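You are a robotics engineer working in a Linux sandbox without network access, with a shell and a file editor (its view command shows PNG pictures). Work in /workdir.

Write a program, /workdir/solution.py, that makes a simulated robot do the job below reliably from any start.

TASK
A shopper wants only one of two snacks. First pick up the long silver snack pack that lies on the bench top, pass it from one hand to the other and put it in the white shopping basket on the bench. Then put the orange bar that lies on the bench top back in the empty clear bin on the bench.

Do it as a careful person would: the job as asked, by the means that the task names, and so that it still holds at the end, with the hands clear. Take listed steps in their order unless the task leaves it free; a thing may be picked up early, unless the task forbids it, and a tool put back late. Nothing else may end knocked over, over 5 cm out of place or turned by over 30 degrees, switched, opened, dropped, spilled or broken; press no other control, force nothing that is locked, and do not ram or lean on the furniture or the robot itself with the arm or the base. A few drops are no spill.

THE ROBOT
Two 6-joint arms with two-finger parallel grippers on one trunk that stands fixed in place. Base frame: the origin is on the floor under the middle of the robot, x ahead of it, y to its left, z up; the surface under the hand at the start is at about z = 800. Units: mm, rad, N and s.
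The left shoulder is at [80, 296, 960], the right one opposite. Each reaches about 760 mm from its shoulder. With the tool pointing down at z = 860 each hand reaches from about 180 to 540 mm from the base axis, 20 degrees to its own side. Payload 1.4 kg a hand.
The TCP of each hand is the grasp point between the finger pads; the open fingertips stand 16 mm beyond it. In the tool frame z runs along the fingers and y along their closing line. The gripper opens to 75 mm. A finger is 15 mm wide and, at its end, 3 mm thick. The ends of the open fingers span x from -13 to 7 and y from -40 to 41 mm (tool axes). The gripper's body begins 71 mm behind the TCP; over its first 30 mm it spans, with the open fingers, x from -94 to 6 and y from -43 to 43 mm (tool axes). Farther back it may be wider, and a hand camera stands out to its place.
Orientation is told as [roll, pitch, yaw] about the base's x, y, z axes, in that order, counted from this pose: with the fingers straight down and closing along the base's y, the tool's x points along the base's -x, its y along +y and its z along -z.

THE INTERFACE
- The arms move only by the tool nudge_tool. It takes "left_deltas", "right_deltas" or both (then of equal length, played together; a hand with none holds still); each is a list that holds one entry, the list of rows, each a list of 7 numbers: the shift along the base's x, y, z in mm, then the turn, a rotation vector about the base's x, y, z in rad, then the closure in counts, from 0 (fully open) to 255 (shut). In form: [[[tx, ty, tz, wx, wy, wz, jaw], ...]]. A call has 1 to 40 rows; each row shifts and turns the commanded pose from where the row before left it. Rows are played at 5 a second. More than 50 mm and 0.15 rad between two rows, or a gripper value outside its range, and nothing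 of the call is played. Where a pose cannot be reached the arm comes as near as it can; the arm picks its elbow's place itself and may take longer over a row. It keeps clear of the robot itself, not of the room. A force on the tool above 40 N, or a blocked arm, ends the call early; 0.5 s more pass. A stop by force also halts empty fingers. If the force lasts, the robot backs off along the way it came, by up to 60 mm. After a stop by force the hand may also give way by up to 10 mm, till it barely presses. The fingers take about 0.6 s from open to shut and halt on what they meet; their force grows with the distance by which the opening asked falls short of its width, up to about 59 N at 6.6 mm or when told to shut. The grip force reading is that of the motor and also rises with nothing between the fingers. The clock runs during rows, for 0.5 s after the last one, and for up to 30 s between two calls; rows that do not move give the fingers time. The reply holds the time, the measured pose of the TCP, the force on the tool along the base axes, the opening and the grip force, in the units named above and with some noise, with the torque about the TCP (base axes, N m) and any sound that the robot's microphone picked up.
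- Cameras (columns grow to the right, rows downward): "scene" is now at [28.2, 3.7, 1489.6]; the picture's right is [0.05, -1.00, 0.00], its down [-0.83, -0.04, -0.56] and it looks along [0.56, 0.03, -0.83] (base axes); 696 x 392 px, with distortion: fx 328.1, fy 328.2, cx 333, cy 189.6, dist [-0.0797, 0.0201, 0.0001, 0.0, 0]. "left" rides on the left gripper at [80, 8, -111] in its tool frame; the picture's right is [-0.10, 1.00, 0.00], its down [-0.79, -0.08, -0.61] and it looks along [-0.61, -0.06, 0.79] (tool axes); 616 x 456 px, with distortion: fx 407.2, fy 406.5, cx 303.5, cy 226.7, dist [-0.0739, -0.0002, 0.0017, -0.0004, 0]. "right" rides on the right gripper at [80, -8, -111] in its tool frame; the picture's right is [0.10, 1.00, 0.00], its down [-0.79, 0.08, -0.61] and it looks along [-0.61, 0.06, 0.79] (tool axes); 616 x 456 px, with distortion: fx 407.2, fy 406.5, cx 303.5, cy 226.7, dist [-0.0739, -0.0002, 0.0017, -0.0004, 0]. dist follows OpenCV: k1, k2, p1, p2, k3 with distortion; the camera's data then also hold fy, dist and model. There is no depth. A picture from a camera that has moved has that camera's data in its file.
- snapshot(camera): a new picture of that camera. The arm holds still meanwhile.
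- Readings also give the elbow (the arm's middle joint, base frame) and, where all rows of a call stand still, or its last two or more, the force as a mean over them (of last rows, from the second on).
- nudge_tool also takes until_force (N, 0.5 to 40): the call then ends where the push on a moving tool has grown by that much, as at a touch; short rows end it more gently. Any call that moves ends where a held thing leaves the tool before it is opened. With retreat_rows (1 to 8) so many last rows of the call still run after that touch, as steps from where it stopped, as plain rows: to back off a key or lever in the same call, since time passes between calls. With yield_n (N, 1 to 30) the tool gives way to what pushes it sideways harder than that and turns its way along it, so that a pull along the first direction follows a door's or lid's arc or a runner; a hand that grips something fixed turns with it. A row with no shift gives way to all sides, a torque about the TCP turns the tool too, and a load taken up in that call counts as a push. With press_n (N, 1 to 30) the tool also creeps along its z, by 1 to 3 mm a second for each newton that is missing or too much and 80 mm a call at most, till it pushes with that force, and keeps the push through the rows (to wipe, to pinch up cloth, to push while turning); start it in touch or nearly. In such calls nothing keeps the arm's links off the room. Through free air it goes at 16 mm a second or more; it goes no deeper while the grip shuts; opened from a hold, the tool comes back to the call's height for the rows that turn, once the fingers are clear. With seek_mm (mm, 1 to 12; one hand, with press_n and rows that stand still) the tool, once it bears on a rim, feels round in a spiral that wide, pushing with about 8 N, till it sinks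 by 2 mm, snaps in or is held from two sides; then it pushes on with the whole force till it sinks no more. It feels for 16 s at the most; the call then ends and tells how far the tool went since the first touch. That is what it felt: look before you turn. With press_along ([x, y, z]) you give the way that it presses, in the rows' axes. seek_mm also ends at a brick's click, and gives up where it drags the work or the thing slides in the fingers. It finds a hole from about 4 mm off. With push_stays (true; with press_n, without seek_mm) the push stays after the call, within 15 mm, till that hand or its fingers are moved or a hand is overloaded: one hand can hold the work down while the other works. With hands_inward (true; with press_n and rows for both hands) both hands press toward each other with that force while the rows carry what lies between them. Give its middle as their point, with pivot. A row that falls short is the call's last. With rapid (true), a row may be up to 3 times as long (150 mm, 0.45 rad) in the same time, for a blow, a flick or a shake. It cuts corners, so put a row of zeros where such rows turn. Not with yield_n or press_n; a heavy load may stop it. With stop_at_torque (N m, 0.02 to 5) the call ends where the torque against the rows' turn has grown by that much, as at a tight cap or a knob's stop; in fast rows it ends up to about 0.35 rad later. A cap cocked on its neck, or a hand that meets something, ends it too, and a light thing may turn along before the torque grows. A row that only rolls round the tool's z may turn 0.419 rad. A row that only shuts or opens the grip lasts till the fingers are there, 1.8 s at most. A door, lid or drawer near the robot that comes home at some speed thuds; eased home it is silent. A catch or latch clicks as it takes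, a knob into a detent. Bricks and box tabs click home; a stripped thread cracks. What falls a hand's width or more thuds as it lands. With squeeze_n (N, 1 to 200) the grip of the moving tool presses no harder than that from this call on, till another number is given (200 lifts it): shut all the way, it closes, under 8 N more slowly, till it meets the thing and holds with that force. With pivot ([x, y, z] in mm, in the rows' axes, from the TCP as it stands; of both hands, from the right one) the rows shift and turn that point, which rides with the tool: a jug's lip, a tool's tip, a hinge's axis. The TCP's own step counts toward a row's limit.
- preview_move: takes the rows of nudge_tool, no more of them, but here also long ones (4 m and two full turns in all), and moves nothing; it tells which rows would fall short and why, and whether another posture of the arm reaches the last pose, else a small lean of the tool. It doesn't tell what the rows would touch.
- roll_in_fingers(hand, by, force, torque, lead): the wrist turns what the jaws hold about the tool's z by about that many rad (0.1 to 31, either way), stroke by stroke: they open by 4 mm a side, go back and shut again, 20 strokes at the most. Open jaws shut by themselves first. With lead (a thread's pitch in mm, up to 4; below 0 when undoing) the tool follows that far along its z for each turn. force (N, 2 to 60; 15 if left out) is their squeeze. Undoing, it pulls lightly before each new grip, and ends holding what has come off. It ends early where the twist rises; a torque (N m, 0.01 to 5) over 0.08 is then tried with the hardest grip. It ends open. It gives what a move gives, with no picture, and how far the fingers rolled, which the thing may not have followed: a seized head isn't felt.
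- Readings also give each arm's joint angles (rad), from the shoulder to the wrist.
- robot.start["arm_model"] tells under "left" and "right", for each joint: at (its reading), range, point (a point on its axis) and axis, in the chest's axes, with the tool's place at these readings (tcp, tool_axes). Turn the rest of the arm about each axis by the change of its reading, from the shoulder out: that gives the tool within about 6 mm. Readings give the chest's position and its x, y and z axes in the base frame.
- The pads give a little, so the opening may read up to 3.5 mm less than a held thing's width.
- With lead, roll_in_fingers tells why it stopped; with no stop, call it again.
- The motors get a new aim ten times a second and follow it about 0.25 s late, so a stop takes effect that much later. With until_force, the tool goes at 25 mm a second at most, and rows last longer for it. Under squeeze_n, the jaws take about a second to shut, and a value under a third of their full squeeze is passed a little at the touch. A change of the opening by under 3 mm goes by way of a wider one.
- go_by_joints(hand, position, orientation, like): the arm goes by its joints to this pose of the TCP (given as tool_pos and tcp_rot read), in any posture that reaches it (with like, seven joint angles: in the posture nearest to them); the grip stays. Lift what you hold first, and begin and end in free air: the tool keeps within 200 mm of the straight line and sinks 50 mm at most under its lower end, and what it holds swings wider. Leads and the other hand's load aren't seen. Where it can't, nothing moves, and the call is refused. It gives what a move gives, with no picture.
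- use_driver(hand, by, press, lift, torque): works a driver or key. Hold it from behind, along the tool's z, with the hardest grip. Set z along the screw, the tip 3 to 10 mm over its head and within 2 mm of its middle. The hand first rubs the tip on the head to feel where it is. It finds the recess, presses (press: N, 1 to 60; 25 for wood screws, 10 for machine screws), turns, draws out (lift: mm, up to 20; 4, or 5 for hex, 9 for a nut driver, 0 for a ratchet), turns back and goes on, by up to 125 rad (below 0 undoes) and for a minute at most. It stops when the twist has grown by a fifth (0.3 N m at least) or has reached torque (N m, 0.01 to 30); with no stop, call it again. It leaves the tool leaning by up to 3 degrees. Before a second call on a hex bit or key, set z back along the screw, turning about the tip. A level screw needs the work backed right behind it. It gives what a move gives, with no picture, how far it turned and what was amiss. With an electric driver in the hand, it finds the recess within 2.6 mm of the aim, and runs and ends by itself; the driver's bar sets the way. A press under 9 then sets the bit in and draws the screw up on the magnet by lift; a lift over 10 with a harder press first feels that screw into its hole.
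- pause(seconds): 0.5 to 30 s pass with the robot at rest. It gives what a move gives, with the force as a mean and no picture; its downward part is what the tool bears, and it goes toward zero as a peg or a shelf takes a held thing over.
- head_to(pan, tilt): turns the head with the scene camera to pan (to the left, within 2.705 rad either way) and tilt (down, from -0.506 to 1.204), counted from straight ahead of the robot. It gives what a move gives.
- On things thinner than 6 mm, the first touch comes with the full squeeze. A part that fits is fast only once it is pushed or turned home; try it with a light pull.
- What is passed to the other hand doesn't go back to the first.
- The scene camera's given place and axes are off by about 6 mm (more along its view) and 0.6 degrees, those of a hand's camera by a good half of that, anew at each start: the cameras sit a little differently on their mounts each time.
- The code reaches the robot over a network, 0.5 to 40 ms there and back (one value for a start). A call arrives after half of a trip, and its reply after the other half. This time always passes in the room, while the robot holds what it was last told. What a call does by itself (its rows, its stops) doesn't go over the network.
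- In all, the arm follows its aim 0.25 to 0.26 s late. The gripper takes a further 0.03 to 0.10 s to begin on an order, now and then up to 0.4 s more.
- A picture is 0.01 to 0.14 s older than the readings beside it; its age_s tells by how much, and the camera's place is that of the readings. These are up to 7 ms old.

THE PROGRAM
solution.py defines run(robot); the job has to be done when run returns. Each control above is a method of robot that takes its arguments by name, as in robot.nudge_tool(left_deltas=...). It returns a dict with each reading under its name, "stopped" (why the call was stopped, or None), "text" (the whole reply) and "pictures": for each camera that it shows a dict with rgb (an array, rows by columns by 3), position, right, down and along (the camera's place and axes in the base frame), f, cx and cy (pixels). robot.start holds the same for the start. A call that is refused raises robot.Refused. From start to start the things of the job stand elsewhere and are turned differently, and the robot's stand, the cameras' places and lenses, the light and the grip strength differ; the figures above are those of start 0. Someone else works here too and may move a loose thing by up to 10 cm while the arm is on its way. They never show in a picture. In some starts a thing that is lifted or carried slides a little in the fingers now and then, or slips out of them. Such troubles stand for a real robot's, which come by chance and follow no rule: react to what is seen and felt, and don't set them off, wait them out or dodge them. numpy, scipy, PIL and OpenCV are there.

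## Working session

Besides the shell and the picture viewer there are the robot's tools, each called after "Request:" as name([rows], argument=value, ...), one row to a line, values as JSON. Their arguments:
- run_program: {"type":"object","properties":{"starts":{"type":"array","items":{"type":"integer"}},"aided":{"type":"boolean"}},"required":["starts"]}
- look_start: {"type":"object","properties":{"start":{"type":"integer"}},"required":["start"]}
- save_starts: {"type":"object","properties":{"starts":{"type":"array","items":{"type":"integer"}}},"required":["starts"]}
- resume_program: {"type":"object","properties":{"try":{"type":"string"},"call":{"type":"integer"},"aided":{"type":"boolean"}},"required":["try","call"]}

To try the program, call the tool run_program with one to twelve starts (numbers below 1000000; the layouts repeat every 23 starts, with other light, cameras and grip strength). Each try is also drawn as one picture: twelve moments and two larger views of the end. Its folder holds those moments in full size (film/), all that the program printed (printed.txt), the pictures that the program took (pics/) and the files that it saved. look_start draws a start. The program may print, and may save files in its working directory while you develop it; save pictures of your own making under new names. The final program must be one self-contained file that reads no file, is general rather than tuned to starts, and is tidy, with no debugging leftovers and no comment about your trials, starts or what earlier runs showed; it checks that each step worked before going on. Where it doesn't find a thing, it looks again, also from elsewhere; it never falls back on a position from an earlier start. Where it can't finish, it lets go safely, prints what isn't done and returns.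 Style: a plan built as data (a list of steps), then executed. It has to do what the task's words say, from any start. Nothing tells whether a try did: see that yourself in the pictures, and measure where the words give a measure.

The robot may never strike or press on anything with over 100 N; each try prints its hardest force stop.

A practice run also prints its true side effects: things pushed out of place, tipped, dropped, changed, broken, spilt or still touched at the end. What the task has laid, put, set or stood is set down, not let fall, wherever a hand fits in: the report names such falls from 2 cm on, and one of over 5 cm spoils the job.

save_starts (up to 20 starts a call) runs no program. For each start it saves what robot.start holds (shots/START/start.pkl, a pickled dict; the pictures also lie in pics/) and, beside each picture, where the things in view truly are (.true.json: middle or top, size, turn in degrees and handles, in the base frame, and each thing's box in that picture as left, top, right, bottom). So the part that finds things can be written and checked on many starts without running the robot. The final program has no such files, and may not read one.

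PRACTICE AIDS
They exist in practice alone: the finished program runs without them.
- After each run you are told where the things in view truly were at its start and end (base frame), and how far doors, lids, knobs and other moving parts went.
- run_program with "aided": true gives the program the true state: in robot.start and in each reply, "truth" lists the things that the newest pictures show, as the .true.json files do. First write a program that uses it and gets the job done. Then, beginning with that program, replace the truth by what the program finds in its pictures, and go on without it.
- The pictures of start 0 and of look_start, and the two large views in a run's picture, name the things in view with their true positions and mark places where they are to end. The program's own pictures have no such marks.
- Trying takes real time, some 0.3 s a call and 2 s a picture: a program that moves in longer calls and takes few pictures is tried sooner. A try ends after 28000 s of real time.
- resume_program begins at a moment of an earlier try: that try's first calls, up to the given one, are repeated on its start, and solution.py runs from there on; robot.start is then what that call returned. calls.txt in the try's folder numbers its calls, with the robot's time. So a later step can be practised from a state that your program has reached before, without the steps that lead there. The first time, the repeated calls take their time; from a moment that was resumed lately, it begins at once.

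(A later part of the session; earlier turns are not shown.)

View /workdir/dev/o.png

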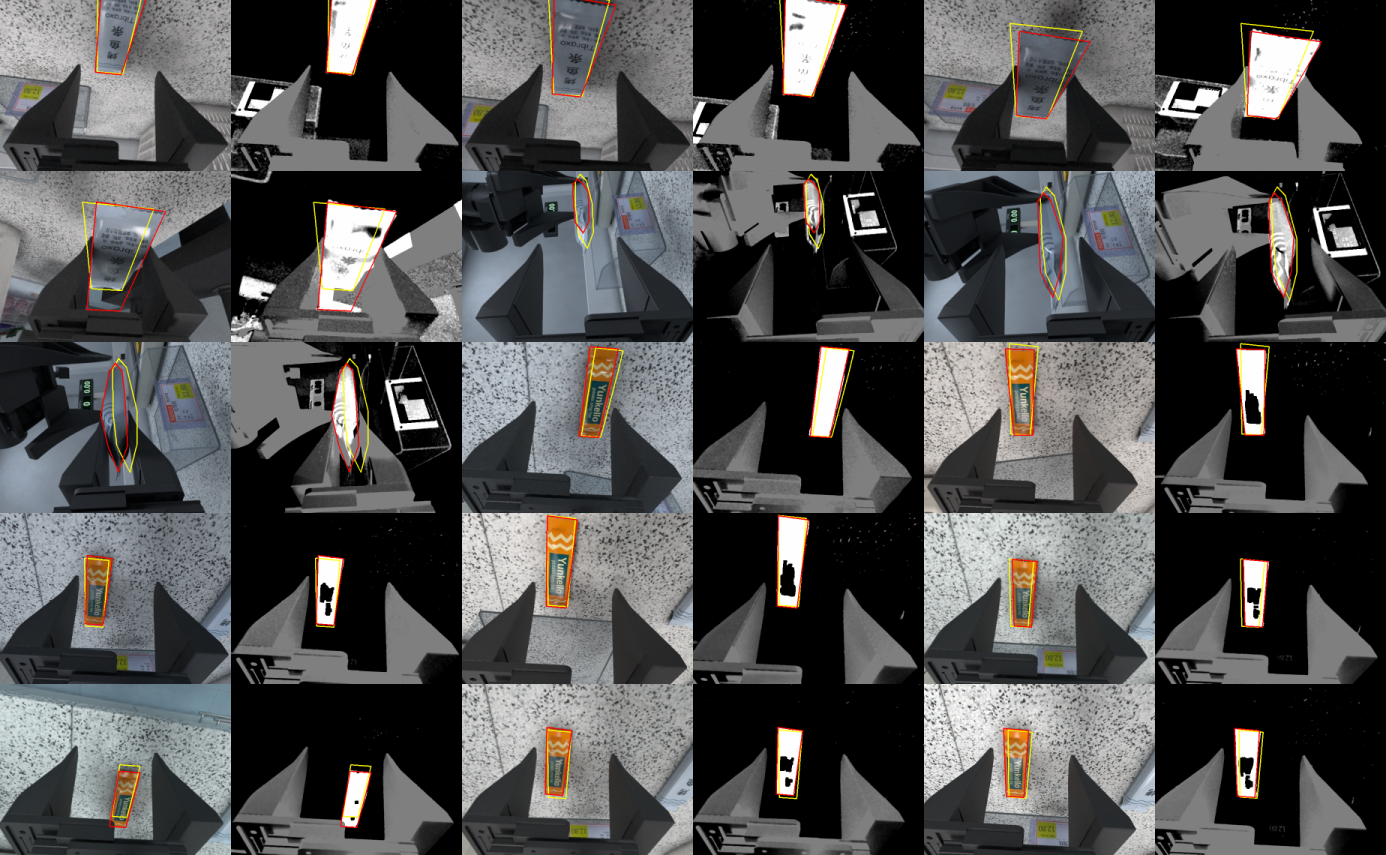

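```bash
cd /workdir/dev; wc -l src/*.py *.py; cat src/a_head.py src/b_geom.py src/c_arm.py src/d_things.py
```

```text
   21 src/a_head.py
   72 src/b_geom.py
   98 src/c_arm.py
   55 src/d_things.py
  248 src/e_see.py
  170 src/f_plan.py
  104 src/g_rig.py
   13 b1.py
   28 b2.py
   14 b3.py
   23 common.py
   68 core0.py
   10 dbg.py
   41 e2.py
    9 e3.py
   31 e4.py
    8 e5.py
   28 f1.py
   19 f2.py
   15 g1.py
   14 k1.py
  122 kin.py
   23 lib.py
   12 list.py
   12 mont.py
   12 r1.py
   16 t1.py
   16 t2.py
   11 t3.py
   16 t4.py
 1329 total
"""Put the silver snack pack in the basket by way of both hands, then the orange bar in the clear bin.

Lengths are in mm and angles in rad, in the base frame. A pose is a pair (position, rotation matrix).
"""
from collections import namedtuple

import cv2
import numpy as np
from scipy.optimize import least_squares
from scipy.spatial import cKDTree
from scipy.spatial.transform import Rotation

BENCH = 800.0
UP = np.array([0.0, 0.0, 1.0])
SIDES = {"left": 1.0, "right": -1.0}


class Setback(Exception):
    """A step did not have the effect that it should have."""


# ---------------------------------------------------------------- geometry

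def turn(axis, angle):
    """Rotation matrices about the x, y or z axis."""
    angle = np.asarray(angle, float)
    m = np.zeros(angle.shape + (3, 3))
    j, k = (axis + 1) % 3, (axis + 2) % 3
    m[..., axis, axis] = 1
    m[..., j, j] = m[..., k, k] = np.cos(angle)
    m[..., k, j] = np.sin(angle)
    m[..., j, k] = -np.sin(angle)
    return m


def transposed(r):
    return np.swapaxes(r, -1, -2)


def rotvec(r):
    return Rotation.from_matrix(r).as_rotvec()


def rotmat(v):
    return Rotation.from_rotvec(v).as_matrix()


def compose(a, b):
    return a[0] + (a[1] @ np.asarray(b[0], float)[..., None])[..., 0], a[1] @ b[1]


def inverse(a):
    return -(transposed(a[1]) @ a[0][..., None])[..., 0], transposed(a[1])


def shifted(a, offset):
    """The pose moved along its own axes."""
    return compose(a, (offset, np.eye(3)))


def placed(a, points):
    """Points given in the frame of a pose, in the frame that the pose is given in."""
    return a[0][..., None, :] + np.asarray(points, float) @ transposed(a[1])


def length(v):
    return np.linalg.norm(v, axis=-1)


def short(value, wanted):
    """By how much a value falls short of the wanted one."""
    return np.maximum(wanted - value, 0)


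def evolve(cost, low, high, size=80, rounds=100, seeds=None):
    """Minimise a cost that takes many candidates at once, by differential evolution."""
    rng = np.random.default_rng(0)
    x = rng.uniform(low, high, (size * 6 if seeds is None else size, len(low)))
    if seeds is not None:
        x = np.vstack([x, np.clip(seeds, low, high)])
    c = cost(x)
    keep = np.argsort(c)[:size]
    x, c = x[keep], c[keep]
    for _ in range(rounds):
        a, b = rng.integers(size, size=(2, size))
        best = np.argsort(c)[rng.integers(size // 6, size=size)]
        y = np.clip(x + rng.uniform(0.4, 0.9, (size, 1)) * (x[best] - x + x[a] - x[b]), low, high)
        d = cost(y)
        better = d < c
        x[better], c[better] = y[better], d[better]
    return x[c.argmin()], c.min()


# ---------------------------------------------------------------- the arms

# A posture is [yaw, shoulder, elbow, wrist pitch, wrist swing, roll], signed alike for both arms.
# Its bounds lie a little inside the joints' ends and keep the elbow from locking straight.
LOW = np.array([-1.7, -1.2, 0.50, -1.47, -1.35, -2.0])
HIGH = np.array([1.7, 1.9, 2.85, 1.49, 1.35, 2.0])
UPPER_ARM = np.array([0, 0, 264.0])
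FOREARM = np.array([245.0, 0, 60])
WRIST_LINK = 74.0
SHOULDER_OFFSET = 20.0
WRIST_IN_TOOL = np.array([-44.0, 0, -166.3])
FLANGE = np.array([[0.0, 0, 1], [0, 1, 0], [-1, 0, 0]])
FINGERS_DOWN = np.diag([-1.0, 1, -1])
WIDE_OPEN = 75.0


def root(side):
    return np.array([60.0, 300 * SIDES[side], 960])


def links(side, q):
    """The poses of upper arm, forearm, wrist and tool."""
    r = turn(2, q[..., 0])
    upper = root(side) + r[..., 0] * SHOULDER_OFFSET, r @ turn(1, q[..., 1])
    fore = compose(upper, (UPPER_ARM, turn(1, q[..., 2] - np.pi / 2)))
    wrist = compose(fore, (FOREARM, turn(1, q[..., 3])))
    hand = compose(wrist, ((WRIST_LINK, 0, 0), turn(2, q[..., 4]) @ turn(0, q[..., 5]) @ FLANGE))
    return upper, fore, wrist, shifted(hand, -WRIST_IN_TOOL)


def tool_pose(side, q):
    return links(side, q)[-1]


def posture(side, pose):
    """The posture that gives a tool pose; it lies outside the bounds where the pose is out of reach."""
    c = shifted(pose, WRIST_IN_TOOL)[0] - root(side)
    yaw = np.arctan2(c[..., 1], c[..., 0])
    m = turn(2, -yaw) @ pose[1] @ FLANGE.T
    pitch = np.arctan2(-m[..., 2, 0], m[..., 0, 0])
    swing = np.arcsin(np.clip(m[..., 1, 0], -1, 1))
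    roll = np.arctan2(-m[..., 1, 2], m[..., 1, 1])
    x = length(c[..., :2]) - SHOULDER_OFFSET - WRIST_LINK * np.cos(pitch)
    z = c[..., 2] + WRIST_LINK * np.sin(pitch)
    a, b = length(UPPER_ARM), length(FOREARM)
    bend = np.arccos(np.clip((x * x + z * z - a * a - b * b) / (2 * a * b), -1, 1))
    shoulder = np.arctan2(x, z) - np.arctan2(b * np.sin(bend), a + b * np.cos(bend))
    elbow = bend + np.arctan2(FOREARM[2], FOREARM[0]) - short(a + b, np.hypot(x, z)) / 100
    return np.stack([yaw, shoulder, elbow, pitch - shoulder - elbow + np.pi / 2, swing, roll], -1)


def overreach(q):
    return (short(q, LOW) + short(HIGH, q)).sum(-1)


def raised(side, q, height):
    """The posture with the whole arm swung up about the shoulder, so that the tool rises by a height."""
    out = length(tool_pose(side, q)[0][:2] - root(side)[:2]) - SHOULDER_OFFSET
    return q - np.array([0, height / out, 0, 0, 0, 0])


# The robot's shape, as beads [x, y, z, radius] in the frames of its links.
ARM_BEADS = [np.linspace([0, 0, 160, 40], [0, 0, 264, 44], 3),
             np.linspace([0, 0, 60, 40], [245, 0, 60, 34], 10),
             np.array([[0, 0, 0, 38], [35, 0, 30, 30], [74, 0, 66, 38.0]])]


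def hand_beads(gap):
    parts = [np.linspace([-44, 0, -185, 32], [-44, 0, -115, 32], 4),
             np.linspace([10, 0, -120, 12], [45, 0, -120, 12], 2), [[84, 0, -118, 24], [-85, 0, -108, 18]]]
    for s in (-1, 1):
        y = s * gap / 2
        parts += [np.linspace([-3, y + s, 8, 8], [-7, y + 4 * s, -56, 13], 4),
                  np.linspace([-22, y + 2 * s, -14, 9], [-78, y + 4 * s, -66, 14], 3),
                  np.linspace([-8, 32 * s, -85, 16], [-80, 32 * s, -85, 16], 3), [[-44, y + 10 * s, -74, 16]]]
    return np.vstack(parts)


def body(side, q, hand):
    """The middles and radii of the beads of an arm with the given hand; the hand's come last."""
    sets = ARM_BEADS + [hand]
    middles = [placed(link, beads[:, :3]) for link, beads in zip(links(side, q), sets)]
    return np.concatenate(middles, -2), np.concatenate([beads[:, 3] for beads in sets])


def rods(side, q):
    """A coarse shape of an arm, as rods (end, end, radius)."""
    upper, fore, wrist, tool = links(side, q)
    back, front, stalk, camera = placed(tool, [(-44, 0, -170), (-25, 0, -40), (0, 0, -118), (84, 0, -118)])
    return [(upper[0], fore[0], 45), (shifted(fore, (0, 0, 50))[0], wrist[0], 50), (back, front, 70), (stalk, camera, 25),
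            (wrist[0], shifted(wrist, (74, 0, 66))[0], 40)]


def rod_distance(points, a, b, radius):
    d, axis = points - a, b - a
    return length(d - np.clip(d @ axis / (axis @ axis), 0, 1)[..., None] * axis) - radius


# ---------------------------------------------------------------- the things

class Tub:
    """An open container on the bench; its own x axis runs along its length."""
    foot = mouth = heights = (0, 0)
    corner = lip = 0

    def __init__(self, x, y, yaw):
        self.at, self.yaw = np.array([x, y, BENCH]), yaw
        self.axes = turn(2, yaw)

    def moved(self, shift):
        return type(self)(*(self.at + shift)[:2], self.yaw)

    def _outside(self, local, share):
        ex = np.abs(local[..., 0]) - self.foot[0] - (self.mouth[0] - self.foot[0]) * share + self.corner
        ey = np.abs(local[..., 1]) - self.foot[1] - (self.mouth[1] - self.foot[1]) * share + self.corner
        return np.sqrt(np.maximum(ex, 0) ** 2 + np.maximum(ey, 0) ** 2) + np.minimum(np.maximum(ex, ey), 0) - self.corner

    def inside(self, points):
        """How far points lie within the outline of the floor."""
        return -self._outside((points - self.at) @ self.axes, 0.0)

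    def distance(self, points):
        """How far points lie from the walls and the rim."""
        local = (points - self.at) @ self.axes
        z, top = local[..., 2], np.interp(local[..., 0], [-self.mouth[0], self.mouth[0]], self.heights)
        out = self._outside(local, np.clip(z / top, 0, 1))
        wall = np.sqrt(out ** 2 + np.maximum(z - top, 0) ** 2) - 2
        return np.minimum(wall, np.sqrt((out - self.lip) ** 2 + (z - top) ** 2) - self.lip)


class Basket(Tub):
    foot, mouth, heights, corner, lip = (182, 113), (232, 152), (271, 271), 30, 14


class Bin(Tub):
    foot, mouth, heights, corner, lip = (175, 130), (177, 131), (84, 124), 5, 0


class Snack:
    """A wrapped snack with pinched ends; its own x runs along it, y across it and z through it."""

    def __init__(self, name, size, pinch, colour):
        self.name, self.size, self.colour = name, size, colour
        x, y, z = np.array(size) / 2
        ring = [(y, 0), (0.75 * y, 0.95 * z), (-0.75 * y, 0.95 * z), (-y, 0), (-0.75 * y, -0.95 * z), (0.75 * y, -0.95 * z)]
        self.corners = np.array([(end * (x - pinch), a, b) for end in (-1, 1) for a, b in ring]
                                + [(end * x, a, 0) for end in (-1, 1) for a in (y, -y)])
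        self.edges = np.array([(i, i + 6) for i in range(6)] + [(e + i, e + (i + 1) % 6) for e in (0, 6) for i in range(6)]
                              + [(6 * e + i, 12 + 2 * e + (1 < i < 5)) for e in (0, 1) for i in range(6)]
                              + [(12, 13), (14, 15)])
        self.beads = np.array([(a, b, 0, z + 1) for a in np.linspace(z - x, x - z, 6) for b in (y - z, z - y)])
```

```bash
cd /workdir/dev; cat src/e_see.py
```

```text
# ---------------------------------------------------------------- seeing

class View:
    """A picture with the lens distortion taken out."""

    def __init__(self, picture):
        self.lens = np.array([[picture["f"], 0, picture["cx"]], [0, picture.get("fy", picture["f"]), picture["cy"]], [0, 0, 1]])
        raw = np.ascontiguousarray(picture["rgb"], np.uint8)
        self.rgb = cv2.undistort(raw, self.lens, np.array(picture.get("dist", [0] * 5), float)).astype(np.float32)
        self.pose = np.array(picture["position"], float), np.array([picture[k] for k in ("right", "down", "along")], float).T

    def pixels(self, points):
        ray = (points - self.pose[0]) @ self.pose[1] @ self.lens.T
        return ray[..., :2] / np.maximum(ray[..., 2:], 5)

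    def onto(self, pixels, z, mount=None):
        """Where the rays through pixels meet the level plane at a height."""
        eye, axes = compose(self.pose, mount) if mount else self.pose
        ray = np.c_[pixels, np.ones(len(pixels))] @ np.linalg.inv(self.lens).T @ axes.T
        return eye + ray * (z - eye[2]) / np.minimum(ray[:, 2:], -1e-3)

    def sample(self, image, points):
        at = self.pixels(points).astype(np.float32)
        return cv2.remap(image, at[..., 0], at[..., 1], cv2.INTER_LINEAR)

    def tints(self):
        """Brightness, and red and blue against green, with the camera's colour cast taken out."""
        smooth = cv2.GaussianBlur(self.rgb, (0, 0), 1.0) + 4
        light = smooth.mean(2)
        red, blue = np.log(smooth[..., 0] / smooth[..., 1]), np.log(smooth[..., 2] / smooth[..., 1])
        lit = light > np.percentile(light, 55)
        return light / np.median(light[lit]), red - np.median(red[lit]), blue - np.median(blue[lit])

    def bench(self):
        """Where the picture shows the pale, speckled bench top."""
        light, red, blue = self.tints()
        grey = np.log(cv2.GaussianBlur(self.rgb.mean(2), (0, 0), 0.6) + 25)
        # Speckles vary in every direction, edges and slats in one only.
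        grain = np.sqrt(np.maximum(cv2.cornerMinEigenVal(np.clip(grey - cv2.medianBlur(grey, 5), -0.1, 0.1), 7), 0))
        plain = (light > 0.45) & (np.hypot(red, blue) < 0.1)
        return plain & (grain > 0.45 * np.percentile(grain[plain], 85))


def head_mount(views):
    """How the head camera truly sits on its mount: the pose that makes its views of the bench top agree."""
    cell = 2.0
    grid = level_grid((560, -200), 0, 560, cell, BENCH)
    spots = np.mgrid[16:len(grid) - 16:14, 16:len(grid) - 16:14].reshape(2, -1).T
    flats, usable = [], []
    for view in views:
        grey = np.log(view.sample(view.rgb.mean(2), grid) + 25)
        detail = cv2.GaussianBlur(grey, (0, 0), 1) - cv2.GaussianBlur(grey, (0, 0), 5)
        flats.append(np.clip(detail, -0.15, 0.15))
        usable.append(cv2.blur(view.sample(view.bench().astype(np.float32), grid), (31, 31))[tuple(spots.T)] > 0.85)
    window = cv2.createHanningWindow((32, 32), cv2.CV_32F)
    pairs = []
    for i in range(len(views)):
        for j in range(i):
            first, second = [], []
            for row, column in spots[usable[i] & usable[j]]:
                patches = (flats[k][row - 16:row + 16, column - 16:column + 16].copy() for k in (i, j))
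                shift, strength = cv2.phaseCorrelate(*patches, window)
                if strength > 0.3:
                    first.append(grid[row, column])
                    second.append(grid[row, column] + cell * np.array([*shift, 0]))
            if first:
                pairs.append((views[i], views[i].pixels(np.array(first)), views[j], views[j].pixels(np.array(second))))
    spread = np.array([6, 6, 9, 0.01, 0.01, 0.01])

    def mount(x):
        return x[:3] * spread[:3], rotmat(x[3:] * spread[3:])

    def misfit(x):
        gaps = [(a.onto(at_a, BENCH, mount(x)) - b.onto(at_b, BENCH, mount(x)))[:, :2].ravel() for a, at_a, b, at_b in pairs]
        return np.concatenate(gaps + [x])

    x = np.zeros(6)
    for scale in (4.0, 1.0):
        x = least_squares(misfit, x, loss="cauchy", f_scale=scale).x
    print('DBG mount', (x * spread * [1, 1, 1, 57, 57, 57]).round(1), len(misfit(x)) // 2, np.median(np.abs(misfit(x))).round(2))
    return mount(x)


def level_grid(middle, yaw, reach, cell, z):
    """A level square of points; its rows run along the direction yaw."""
    steps = np.arange(-reach, reach + 1, cell, dtype=np.float32)
    u, v = np.meshgrid(steps, steps)
    c, s = np.cos(yaw), np.sin(yaw)
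    return np.stack([middle[0] + c * u - s * v, middle[1] + s * u + c * v, np.full_like(u, z)], -1)


def sweep(score, middle, reach, cell, z, count):
    """The best value, place and yaw of a score that is computed on turned level grids."""
    best = (-np.inf, None, None)
    for yaw in np.arange(count) * np.pi / count:
        grid = level_grid(middle, yaw, reach, cell, z)
        values = score(grid)
        at = np.unravel_index(values.argmax(), values.shape)
        if values[at] > best[0]:
            best = (float(values[at]), grid[at].astype(float), yaw)
    return best


def handle_line():
    """The middle line of the basket's two red handles, folded down on its rim."""
    quarter = np.array([(92, 163), (225, 163), (243, 156), (250, 138), (250, 70), (256, 55), (256, 0)], float)
    way = np.r_[0, np.cumsum(length(np.diff(quarter, axis=0)))]
    dense = np.stack([np.interp(np.arange(0, way[-1], 2), way, c) for c in quarter.T], 1)
    return np.vstack([dense * (a, b) for a in (-1, 1) for b in (-1, 1)])


def find_basket(view):
    """The basket, by its red handles, or None."""
    _, red, blue = view.tints()
    mask = (red > 0.6) & (blue > -0.35) & (blue < 0.3)
    line, z, cell = handle_line(), BENCH + 277, 10
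    stamp = np.zeros((41, 61), np.float32)
    stamp[tuple(np.round(line[:, ::-1] / cell + (20, 30)).astype(int).T)] = 1
    spread = cv2.GaussianBlur(mask.astype(np.float32), (0, 0), 3)
    _, at, yaw = sweep(lambda grid: cv2.filter2D(view.sample(spread, grid), -1, stamp, borderType=cv2.BORDER_CONSTANT),
                       (620, 200), 620, cell, z, 45)
    seen = view.onto(np.argwhere(mask)[:, ::-1], z)[:, :2]
    tree = cKDTree(line)

    def local(x):
        return (seen - x[:2]) @ turn(2, x[2])[:2, :2]

    x = np.array([at[0], at[1], yaw])
    seen = seen[tree.query(local(x))[0] < 35]
    if len(seen) < 100:
        return None
    x = least_squares(lambda x: tree.query(local(x))[0], x, loss="soft_l1", f_scale=10, x_scale=(1, 1, 0.004)).x
    covered = np.mean(cKDTree(local(x)).query(line)[0] < 8)
    return Basket(*x) if covered > 0.5 else None


def find_bin(view):
    """The clear bin, by the dark outline of its floor and the label on its low wall, or None."""
    grey = np.log(view.rgb.mean(2) + 10)
    cell = 2.5
    long, wide = 352 / cell, 262 / cell

    def pair(image, run, apart):
        along = cv2.blur(image, (9, 1))
        ridge = np.minimum(np.roll(along, 3, 0), np.roll(along, -3, 0)) - along
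        line = cv2.dilate(cv2.blur(np.clip(ridge, -0.04, 0.12), (int(run) - 8, 1)), np.ones((3, 1)))
        return np.roll(line, round(apart / 2), 0), np.roll(line, -round(apart / 2), 0)

    def score(grid):
        image = view.sample(grey, grid)
        sides = [*pair(image, long, wide), *(side.T for side in pair(np.ascontiguousarray(image.T), wide, long))]
        return (sum(sides) + 2 * np.min(sides, 0)) / 6

    value, at, yaw = sweep(score, (720, -200), 450, cell, BENCH + 3, 120)
    print('DBG bin', value)
    if value < 0.045:
        return None
    _, red, blue = view.tints()
    across, height = np.meshgrid(np.arange(-50, 51, 4), np.arange(15, 76, 4))

    def label(angle):
        points = at + np.stack([np.full_like(across, -176), across, height], -1) @ turn(2, angle).T
        return view.sample(np.hypot(red, blue), points).mean()

    return Bin(at[0], at[1], max((yaw, yaw + np.pi), key=label))


def silver(view):
    """From -1 to 1, how much each pixel looks like the pack's bluish foil; 0 on the dark fingers."""
    light, red, blue = view.tints()
    evidence = np.clip((blue - red - 0.075) / 0.05, -1, 1)
    evidence[(red > 0.01) | (blue - red > 0.45)] = -1
    return evidence * np.clip((light - 0.25) / 0.15, 0, 1)


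def orange(view):
    """From -1 to 1, how much each pixel looks like the bar's orange wrapper with its green panel."""
    light, red, blue = view.tints()
    wrapper = (red > 0.2) & (blue < -0.3) & (red < 1.1)
    beside = cv2.blur(wrapper.astype(np.float32), (51, 51)) > 0.03
    panel = beside & ((red < -0.25) | (blue < -0.2))
    whole = cv2.morphologyEx((wrapper | panel).astype(np.uint8), cv2.MORPH_CLOSE, np.ones((7, 7)))
    return np.where(whole, 1, -np.clip((light - 0.25) / 0.15, 0, 1)).astype(np.float32)


PACK = Snack("silver pack", (166, 49, 20), 26, silver)
BAR = Snack("orange bar", (125, 30, 28), 18, orange)


def find_snack(view, snack):
    """The pose of a snack that lies on the bench top, or None."""
    evidence, bench = snack.colour(view), view.bench().astype(np.float32)
    cell = 4
    long, wide = (2 * round(s / cell / 2) - 1 for s in snack.size[:2])

    def score(grid):
        image = view.sample(evidence, grid)
        core = cv2.boxFilter(image, -1, (long, wide), normalize=False)
        whole = cv2.boxFilter(image, -1, (long + 12, wide + 12), normalize=False)
        strip = cv2.blur(view.sample(bench, grid), (long + 8, 7))
        beside = np.minimum(np.roll(strip, wide // 2 + 7, 0), np.roll(strip, -(wide // 2 + 7), 0))
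        return core / (long * wide) - (whole - core) / ((long + 12) * (wide + 12) - long * wide) - 3 * short(beside, 0.45)

    value, at, yaw = sweep(score, (560, -60), 480, cell, BENCH + 0.7 * snack.size[2], 36)
    print('DBG snack', value)
    if value < 0.9:
        return None
    return np.array([at[0], at[1], BENCH + snack.size[2] / 2]), turn(2, yaw)


def outline_sums(view, snack, poses, running):
    """For each pose, the sum of an image over the snack's outline; `running` holds its running sums along the rows."""
    height, width = running.shape
    corners = view.pixels(placed(poses, snack.corners))
    top, bottom = (np.clip(v, 0, height - 1) for v in (corners[..., 1].min(1), corners[..., 1].max(1)))
    rows = np.linspace(top, bottom, 81, axis=1)[:, 1::2]
    a, b = corners[:, None, snack.edges[:, 0]], corners[:, None, snack.edges[:, 1]]
    share = (rows[..., None] - a[..., 1]) / (b[..., 1] - a[..., 1] + 1e-9)
    columns = np.clip(a[..., 0] + share * (b[..., 0] - a[..., 0]), 0, width - 1)
    crossed = (share >= 0) & (share <= 1)
    left, right = np.where(crossed, columns, width - 1).min(2), np.where(crossed, columns, 0).max(2)
    rows, left, right = np.round(rows).astype(int), left.astype(int), np.maximum(left, right).astype(int)
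    return (running[rows, right] - running[rows, left]).mean(1) * (bottom - top)


def fit_snack(view, snack, guess, spread):
    """The snack's pose from its outline in a hand camera's picture, or None.

    `spread` tells how far the guess may be off along and about the snack's own axes.
    """
    evidence = snack.colour(view)
    running = np.cumsum(evidence, 1)
    visible = np.cumsum(np.abs(evidence), 1)

    def pose(x):
        return compose(guess, (x[:, :3] * spread[:3], rotmat(x[:, 3:] * spread[3:])))

    area = max(outline_sums(view, snack, pose(np.zeros((1, 6))), visible)[0], 3000)
    x, _ = evolve(lambda x: (x ** 2).sum(1) - 120 * outline_sums(view, snack, pose(x), running) / area,
                  np.full(6, -3.5), np.full(6, 3.5), 60, 50, np.random.default_rng(0).normal(size=(400, 6)))
    found = pose(x[None])
    seen = outline_sums(view, snack, found, visible)[0]
    match = outline_sums(view, snack, found, running)[0] / max(seen, 1)
    print('DBG fit', (x * spread).round(2), round(seen), round(area), round(match, 2))
    debug_fit(view, snack, evidence, guess, (found[0][0], found[1][0]))  # DBG
    return (found[0][0], found[1][0]) if match > 0.55 and seen > 0.4 * area else None
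```

```bash
cd /workdir/dev; cat src/f_plan.py src/g_rig.py
```

```text
# ---------------------------------------------------------------- choosing poses and routes

class Space:
    """What one arm has to keep clear of."""

    def __init__(self, side, tubs, other=None):
        self.side, self.tubs = side, [tub for tub in tubs if tub]
        self.rods = rods(*other) if other else []

    def clearance(self, q, hand, floor=BENCH):
        points, radii = body(self.side, q, hand)
        gaps = [points[..., 2] - floor, 610 - np.abs(points[..., 1])]
        gaps += [tub.distance(points) for tub in self.tubs] + [rod_distance(points, *rod) for rod in self.rods]
        tool, upper = points[..., -len(hand):, :], links(self.side, q)[0]
        own = [rod_distance(placed(inverse(upper), tool), -UPPER_ARM / 3, UPPER_ARM, 45), length(tool[..., :2]) - 130]
        return np.minimum((np.min(gaps, 0) - radii).min(-1), (np.min(own, 0) - hand[:, 3]).min(-1))

    def route(self, start, goal, hand, wanted=40.0):
        """Postures that lead from the start to the goal through free air."""
        ends = self.clearance(np.array([start, goal]), hand)
        straight = self.clearance(np.linspace(start, goal, 60), hand)
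        ramp = np.linspace(0, 60 * length(goal - start), 60)
        if np.all(straight >= np.minimum(wanted, np.minimum(ends[0] + ramp, ends[1] + ramp[::-1])) - 2):
            return [goal]
        least = min(15.0, ends.min() - 2)
        shares = np.linspace(0, 1, 11)[1:, None]

        def corners(x):
            return np.concatenate([np.tile(start, (len(x), 1, 1)), x.reshape(len(x), -1, 6), np.tile(goal, (len(x), 1, 1))], 1)

        def cost(x):
            way = corners(x)
            legs = np.diff(way, axis=1)
            gaps = self.clearance(way[:, :-1, None] + legs[:, :, None] * shares, hand)
            near = ((short(gaps, wanted) ** 2).mean(2) * (length(legs) + 0.1)).sum(1)
            return (legs ** 2).sum((1, 2)) + 0.05 * near + 3 * short(gaps, least).max((1, 2))

        for attempt in range(3):
            rng = np.random.default_rng(attempt)
            lifted = np.array([0, -1.0, -0.3, 0, 0, 0]) * rng.uniform(0, 1, (200, 1, 1))
            seeds = np.linspace(start, goal, 5)[1:-1] + lifted + rng.normal(0, 0.25, (200, 1, 6)) + rng.normal(0, 0.15, (200, 3, 6))
            x, _ = evolve(cost, np.tile(LOW, 3), np.tile(HIGH, 3), 36, 50 * (1 + attempt), seeds.reshape(200, -1))
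            way = corners(x[None])[0]
            gap = self.clearance(np.linspace(way[:-1], way[1:], 40), hand).min()
            print('DBG route', self.side, attempt, ends.round(), round(gap))
            if gap > least - 6:
                return list(way[1:])
        raise Setback(f"the {self.side} arm has no free way")


def resting_posture(space):
    """A posture with the arm drawn back to its own side, clear of everything."""
    liked = np.array([0.5 * SIDES[space.side], -0.45, 2.1, 1.1, 0, 0])
    hand = hand_beads(WIDE_OPEN)
    return evolve(lambda q: ((q - liked) ** 2).sum(1) + 0.05 * short(space.clearance(q, hand, BENCH + 60), 45),
                  LOW, HIGH, 40, 40, liked[None])[0]


LOOK_HEIGHT = 70.0


def choose_grasp(space, lying, back):
    """A grasp from above across a lying snack, behind its middle by `back`, the fingertips at the bench top."""
    flip, lean, roll = (a.ravel() for a in np.meshgrid([0, np.pi], np.arange(-0.2, 0.56, 0.05), np.arange(-0.24, 0.25, 0.04)))
    heading = turn(2, np.arctan2(lying[1][1, 0], lying[1][0, 0]) + flip)
    axes = heading @ turn(0, roll) @ turn(1, -lean) @ FINGERS_DOWN
    points = np.array([*lying[0][:2], BENCH + 17]) - back * heading[..., 0] + UP * 37 * np.abs(roll)[:, None]
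    q = np.array([posture(space.side, (points + UP * h, axes)) for h in (0, LOOK_HEIGHT)])
    gaps = space.clearance(q, hand_beads(WIDE_OPEN), -np.inf).min(0)
    beyond = overreach(q).max(0)
    best = np.argmin(1000 * beyond + short(gaps, 25) + 20 * np.abs(lean - 0.35) + 100 * np.abs(roll) + np.abs(q[0, :, 5]))
    print('DBG grasp', flip[best], lean[best].round(2), roll[best].round(2), gaps[best].round(), beyond[best].round(2))
    if beyond[best] > 0.1 or gaps[best] < -8:
        raise Setback(f"the {space.side} hand cannot get at the snack")
    return points[best], axes[best]


# The taking hand's poses in the pack's frame. It comes from the side and shuts on the flat faces of the free end.
TAKE = np.array([40.0, 0, 0]), np.array([[-1.0, 0, 0], [0, 0, -1], [0, -1, 0]])
TAKE_FROM = shifted(TAKE, (0, 0, -65))
TAKE_LOOK = shifted(TAKE, (85, -25, -90))
GIVE_WAY = (0, 0, -55)


def choose_meeting(tubs, held, over):
    """The right arm's posture for offering the pack: low over a free place on the bench, open to the left hand."""
    right, left = Space("right", tubs), Space("left", tubs)
    hand = hand_beads(WIDE_OPEN)

    def trouble(q):
        tool = tool_pose("right", q)
        pack = compose(tool, held)
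        giver = np.array([q, posture("right", shifted(tool, GIVE_WAY))])
        taker = np.array([posture("left", compose(pack, pose)) for pose in (TAKE, TAKE_FROM, TAKE_LOOK)])
        gaps = np.minimum(right.clearance(giver, hand, BENCH + 15).min(0), left.clearance(taker, hand, BENCH + 15).min(0))
        strain = (short(taker, LOW + 0.15) + short(HIGH - 0.15, taker)).sum(-1).max(0) + overreach(giver).max(0)
        return pack, gaps, strain

    def cost(q):
        pack, gaps, strain = trouble(q)
        sight = pack[0] - shifted(compose(pack, TAKE_LOOK), (80, 0, -111))[0]
        aside = sum(short(-tub.inside(pack[0]), 90) for tub in right.tubs)
        return (1000 * strain + 4 * short(gaps, 40) + 0.2 * length(pack[0][:, :2] - over[:2]) + short(pack[0][:, 0], over[0])
                + 0.3 * pack[0][:, 2] + 0.3 * aside + 150 * short(-sight[:, 2] / length(sight), 0.45))

    q, _ = evolve(cost, LOW, HIGH, 60, 70)
    pack, gaps, strain = trouble(q[None])
    print('DBG meeting', q.round(2), pack[0].round(), pack[1][0].T.round(2).tolist(), gaps.round(), strain.round(2))
    if gaps[0] < 10 or strain[0] > 0.1:
        raise Setback("there is no room for the hands to meet")
    return q


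FLOOR = BENCH + 4


def choose_lay(space, tub, snack, held, gap, margin):
    """The posture that sets a held snack on a tub's floor as flat as can be, and how far its middle is then from lying."""
    hand = hand_beads(gap)

    def measure(q):
        tool = tool_pose(space.side, q)
        thing = compose(tool, held)
        corners = placed(thing, snack.corners)
        fingers = (placed(tool, hand[:, :3])[..., 2] - hand[:, 3]).min(1)
        lowest = corners[..., 2].min(1)
        bad = (short(space.clearance(q, hand, -np.inf), margin) + short(tub.inside(corners).min(1), 25)
               + short(np.minimum(lowest, fingers + 3), FLOOR))
        return tool, thing, lowest - FLOOR, thing[0][:, 2] - FLOOR - snack.size[2] / 2, bad

    def cost(q):
        tool, thing, hover, height, bad = measure(q)
        shelf = np.abs(tool[1][:, 2, 1])  # The lower finger must be steep enough to shed the snack.
        roomy = short(space.clearance(q, hand, -np.inf), 45) + short(tub.inside(thing[0]), 70)
        return 10 * bad + height + 0.5 * hover + 100 * short(0.55, shelf) + 5 * shelf + 0.15 * roomy

    q, _ = evolve(cost, LOW, HIGH, 90, 110)
    _, _, _, height, bad = measure(q[None])
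    return q, height[0] + 5 * bad[0]


RIM_APPROACH = (0, 0, -50)


def choose_rim_grip(space, basket, travel, skip=0):
    """A pinch on the basket's rim from which the arm can slide the basket by `travel` without slewing it."""
    spots = [((s * 243, t), (0, 1)) for s in (-1, 1) for t in range(-105, 106, 35)]
    spots += [((t, s * 160), (1, 0)) for s in (-1, 1) for t in (-185, -160, -135, -40, 0, 40, 135, 160, 185)]
    spot, tilt, lean, flip = (a.ravel() for a in np.meshgrid(
        np.arange(len(spots)), np.arange(-1.1, 1.11, 0.05), np.arange(-0.9, 0.91, 0.1), [0, np.pi]))
    arms = np.array([(*at, 0) for at, _ in spots])[spot] @ basket.axes.T
    heading = basket.yaw + np.array([np.arctan2(run[1], run[0]) for _, run in spots])[spot] + flip
    grip = basket.at + arms + UP * 260, turn(2, heading) @ turn(0, tilt) @ turn(1, lean) @ FINGERS_DOWN
    there = grip[0] + travel, grip[1]
    q = np.array([posture(space.side, pose) for pose in (grip, shifted(grip, RIM_APPROACH), there, shifted(there, RIM_APPROACH))])
    lever = np.abs(np.cross(arms, travel / length(travel))[:, 2])
    cost = 1000 * overreach(q).max(0) + 0.5 * lever + 60 * tilt ** 2 + 30 * lean ** 2
    some = np.argsort(cost)[:600]
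    hand = hand_beads(WIDE_OPEN)
    gaps = space.clearance(q[0, some], hand[hand[:, 2] < -60])
    ranked = some[np.argsort(cost[some] + 3 * short(gaps, 15))]
    firsts = ranked[np.sort(np.unique(spot[ranked], return_index=True)[1])]
    firsts = firsts[overreach(q[:, firsts]).max(0) < 0.04]
    if not len(firsts):
        raise Setback("the basket's rim is out of reach")
    best = firsts[skip % min(len(firsts), 2)]
    print('DBG rim', spots[spot[best]][0], tilt[best].round(2), lean[best].round(2), lever[best].round(), q[0, best].round(2), overreach(q[:, best]).max().round(2))
    return grip[0][best], grip[1][best]


# ---------------------------------------------------------------- driving the robot

class Rig:
    """The robot's controls, with the latest readings and the pose that each hand was last sent to."""

    def __init__(self, robot):
        self.robot, self.reading = robot, robot.start
        self.aim = {side: self.pose(side) for side in SIDES}
        self.opening = {side: WIDE_OPEN for side in SIDES}
        self.head_mount = np.zeros(3), np.eye(3)

    def call(self, control, **arguments):
        try:
            reply = getattr(self.robot, control)(**arguments)
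        except self.robot.Refused as refusal:
            raise Setback(f"{control} was refused: {refusal}") from refusal
        if "left_tool_pos" in reply:
            self.reading = reply
        for t in reply.get('truth', []): TRUTH[t['name']] = t  # DBG
        return reply

    def pose(self, side):
        angles = self.reading[side + "_tcp_rot"]
        return np.array(self.reading[side + "_tool_pos"]), Rotation.from_euler("xyz", angles).as_matrix() @ FINGERS_DOWN

    def posture(self, side):
        return posture(side, self.aim[side])

    def gap(self, side):
        return self.reading[side + "_finger_gap"]

    def lag(self, side):
        """How far the hand stands from where it was sent."""
        return self.pose(side)[0] - self.aim[side][0]

    def play(self, side, poses, **options):
        jaw = round(255 * (1 - self.opening[side] / WIDE_OPEN))
        for first in range(0, len(poses), 40):
            last, rows = self.aim[side], []
            for pose in poses[first:first + 40]:
                rows.append([*(pose[0] - last[0]).tolist(), *rotvec(pose[1] @ last[1].T).tolist(), jaw])
                last = pose
            reply = self.call("nudge_tool", **{side + "_deltas": [rows]}, **options)
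            self.aim[side] = last
            print('DBG', reply['time_s'], side, self.pose(side)[0].round(), 'lag', self.lag(side).round(), 'F', np.round(reply[side + '_wrist_force']), 'gap', self.gap(side), reply['stopped'] or '', *[l for l in reply['text'].split('\n') if not l.startswith(('left_', 'right_', 'chest', 'head', 'time_s', 'left joints', 'right joints'))])
            if reply["stopped"] or "out of reach" in reply["text"]:
                missing = length(self.lag(side))
                self.aim[side] = self.pose(side)
                if reply["stopped"] or missing > 20:
                    raise Setback(f"the {side} hand stopped early: {reply['stopped'] or 'out of reach'}")

    def follow(self, side, postures, step=30.0):
        """Move the joints evenly from posture to posture, the tool by `step` in a row at the most."""
        poses, start = [], self.posture(side)
        for goal in postures:
            points, axes = tool_pose(side, np.linspace(start, goal, 21))
            rates = (20 * length(np.diff(points, axis=0)).max() / step, np.abs(goal - start).max() / 0.12,
                     20 * length(rotvec(axes[1:] @ transposed(axes[:-1]))).max() / 0.12)
            poses += zip(*tool_pose(side, np.linspace(start, goal, int(max(rates)) + 2)[1:]))
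            start = goal
        self.play(side, poses + poses[-1:])

    def glide(self, side, goal, step=12.0):
        """Move the tool in a straight line."""
        point, axes = self.aim[side]
        shift, twist = goal[0] - point, rotvec(goal[1] @ axes.T)
        shares = np.linspace(0, 1, int(max(length(shift) / step, length(twist) / 0.1)) + 2)[1:]
        self.play(side, [(point + shift * s, rotmat(twist * s) @ axes) for s in shares] + [goal])

    def settle(self, side, goal):
        """Move in a straight line and make up for the give of the joints."""
        self.glide(side, goal)
        if length(self.lag(side)) > 3:
            self.glide(side, (goal[0] - 0.8 * np.clip(self.lag(side), -10, 10), goal[1]))

    def open(self, side, opening=WIDE_OPEN):
        self.opening[side] = opening
        self.play(side, [self.aim[side]] * 3)

    def shut(self, side, force=20):
        """Close the fingers and tell the width of what they hold."""
        self.opening[side] = 0.0
        before = np.inf
        for _ in range(4):
            self.play(side, [self.aim[side]] * 2, squeeze_n=force)
            if before - self.gap(side) < 1:
                break
            before = self.gap(side)
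        return self.gap(side)

    def look(self, camera):
        return View(self.call("snapshot", camera=camera)["pictures"][camera])

    def look_round(self, pan, tilt):
        if np.abs(np.subtract(self.reading["head pan, tilt"], (pan, tilt))).max() > 0.02:
            self.call("head_to", pan=pan, tilt=tilt)
            self.call("pause", seconds=0.5)
        view = self.look("scene")
        view.pose = compose(view.pose, self.head_mount)
        return view


TRUTH = {}  # DBG
np.set_printoptions(precision=2, suppress=True, linewidth=200)  # DBG
```

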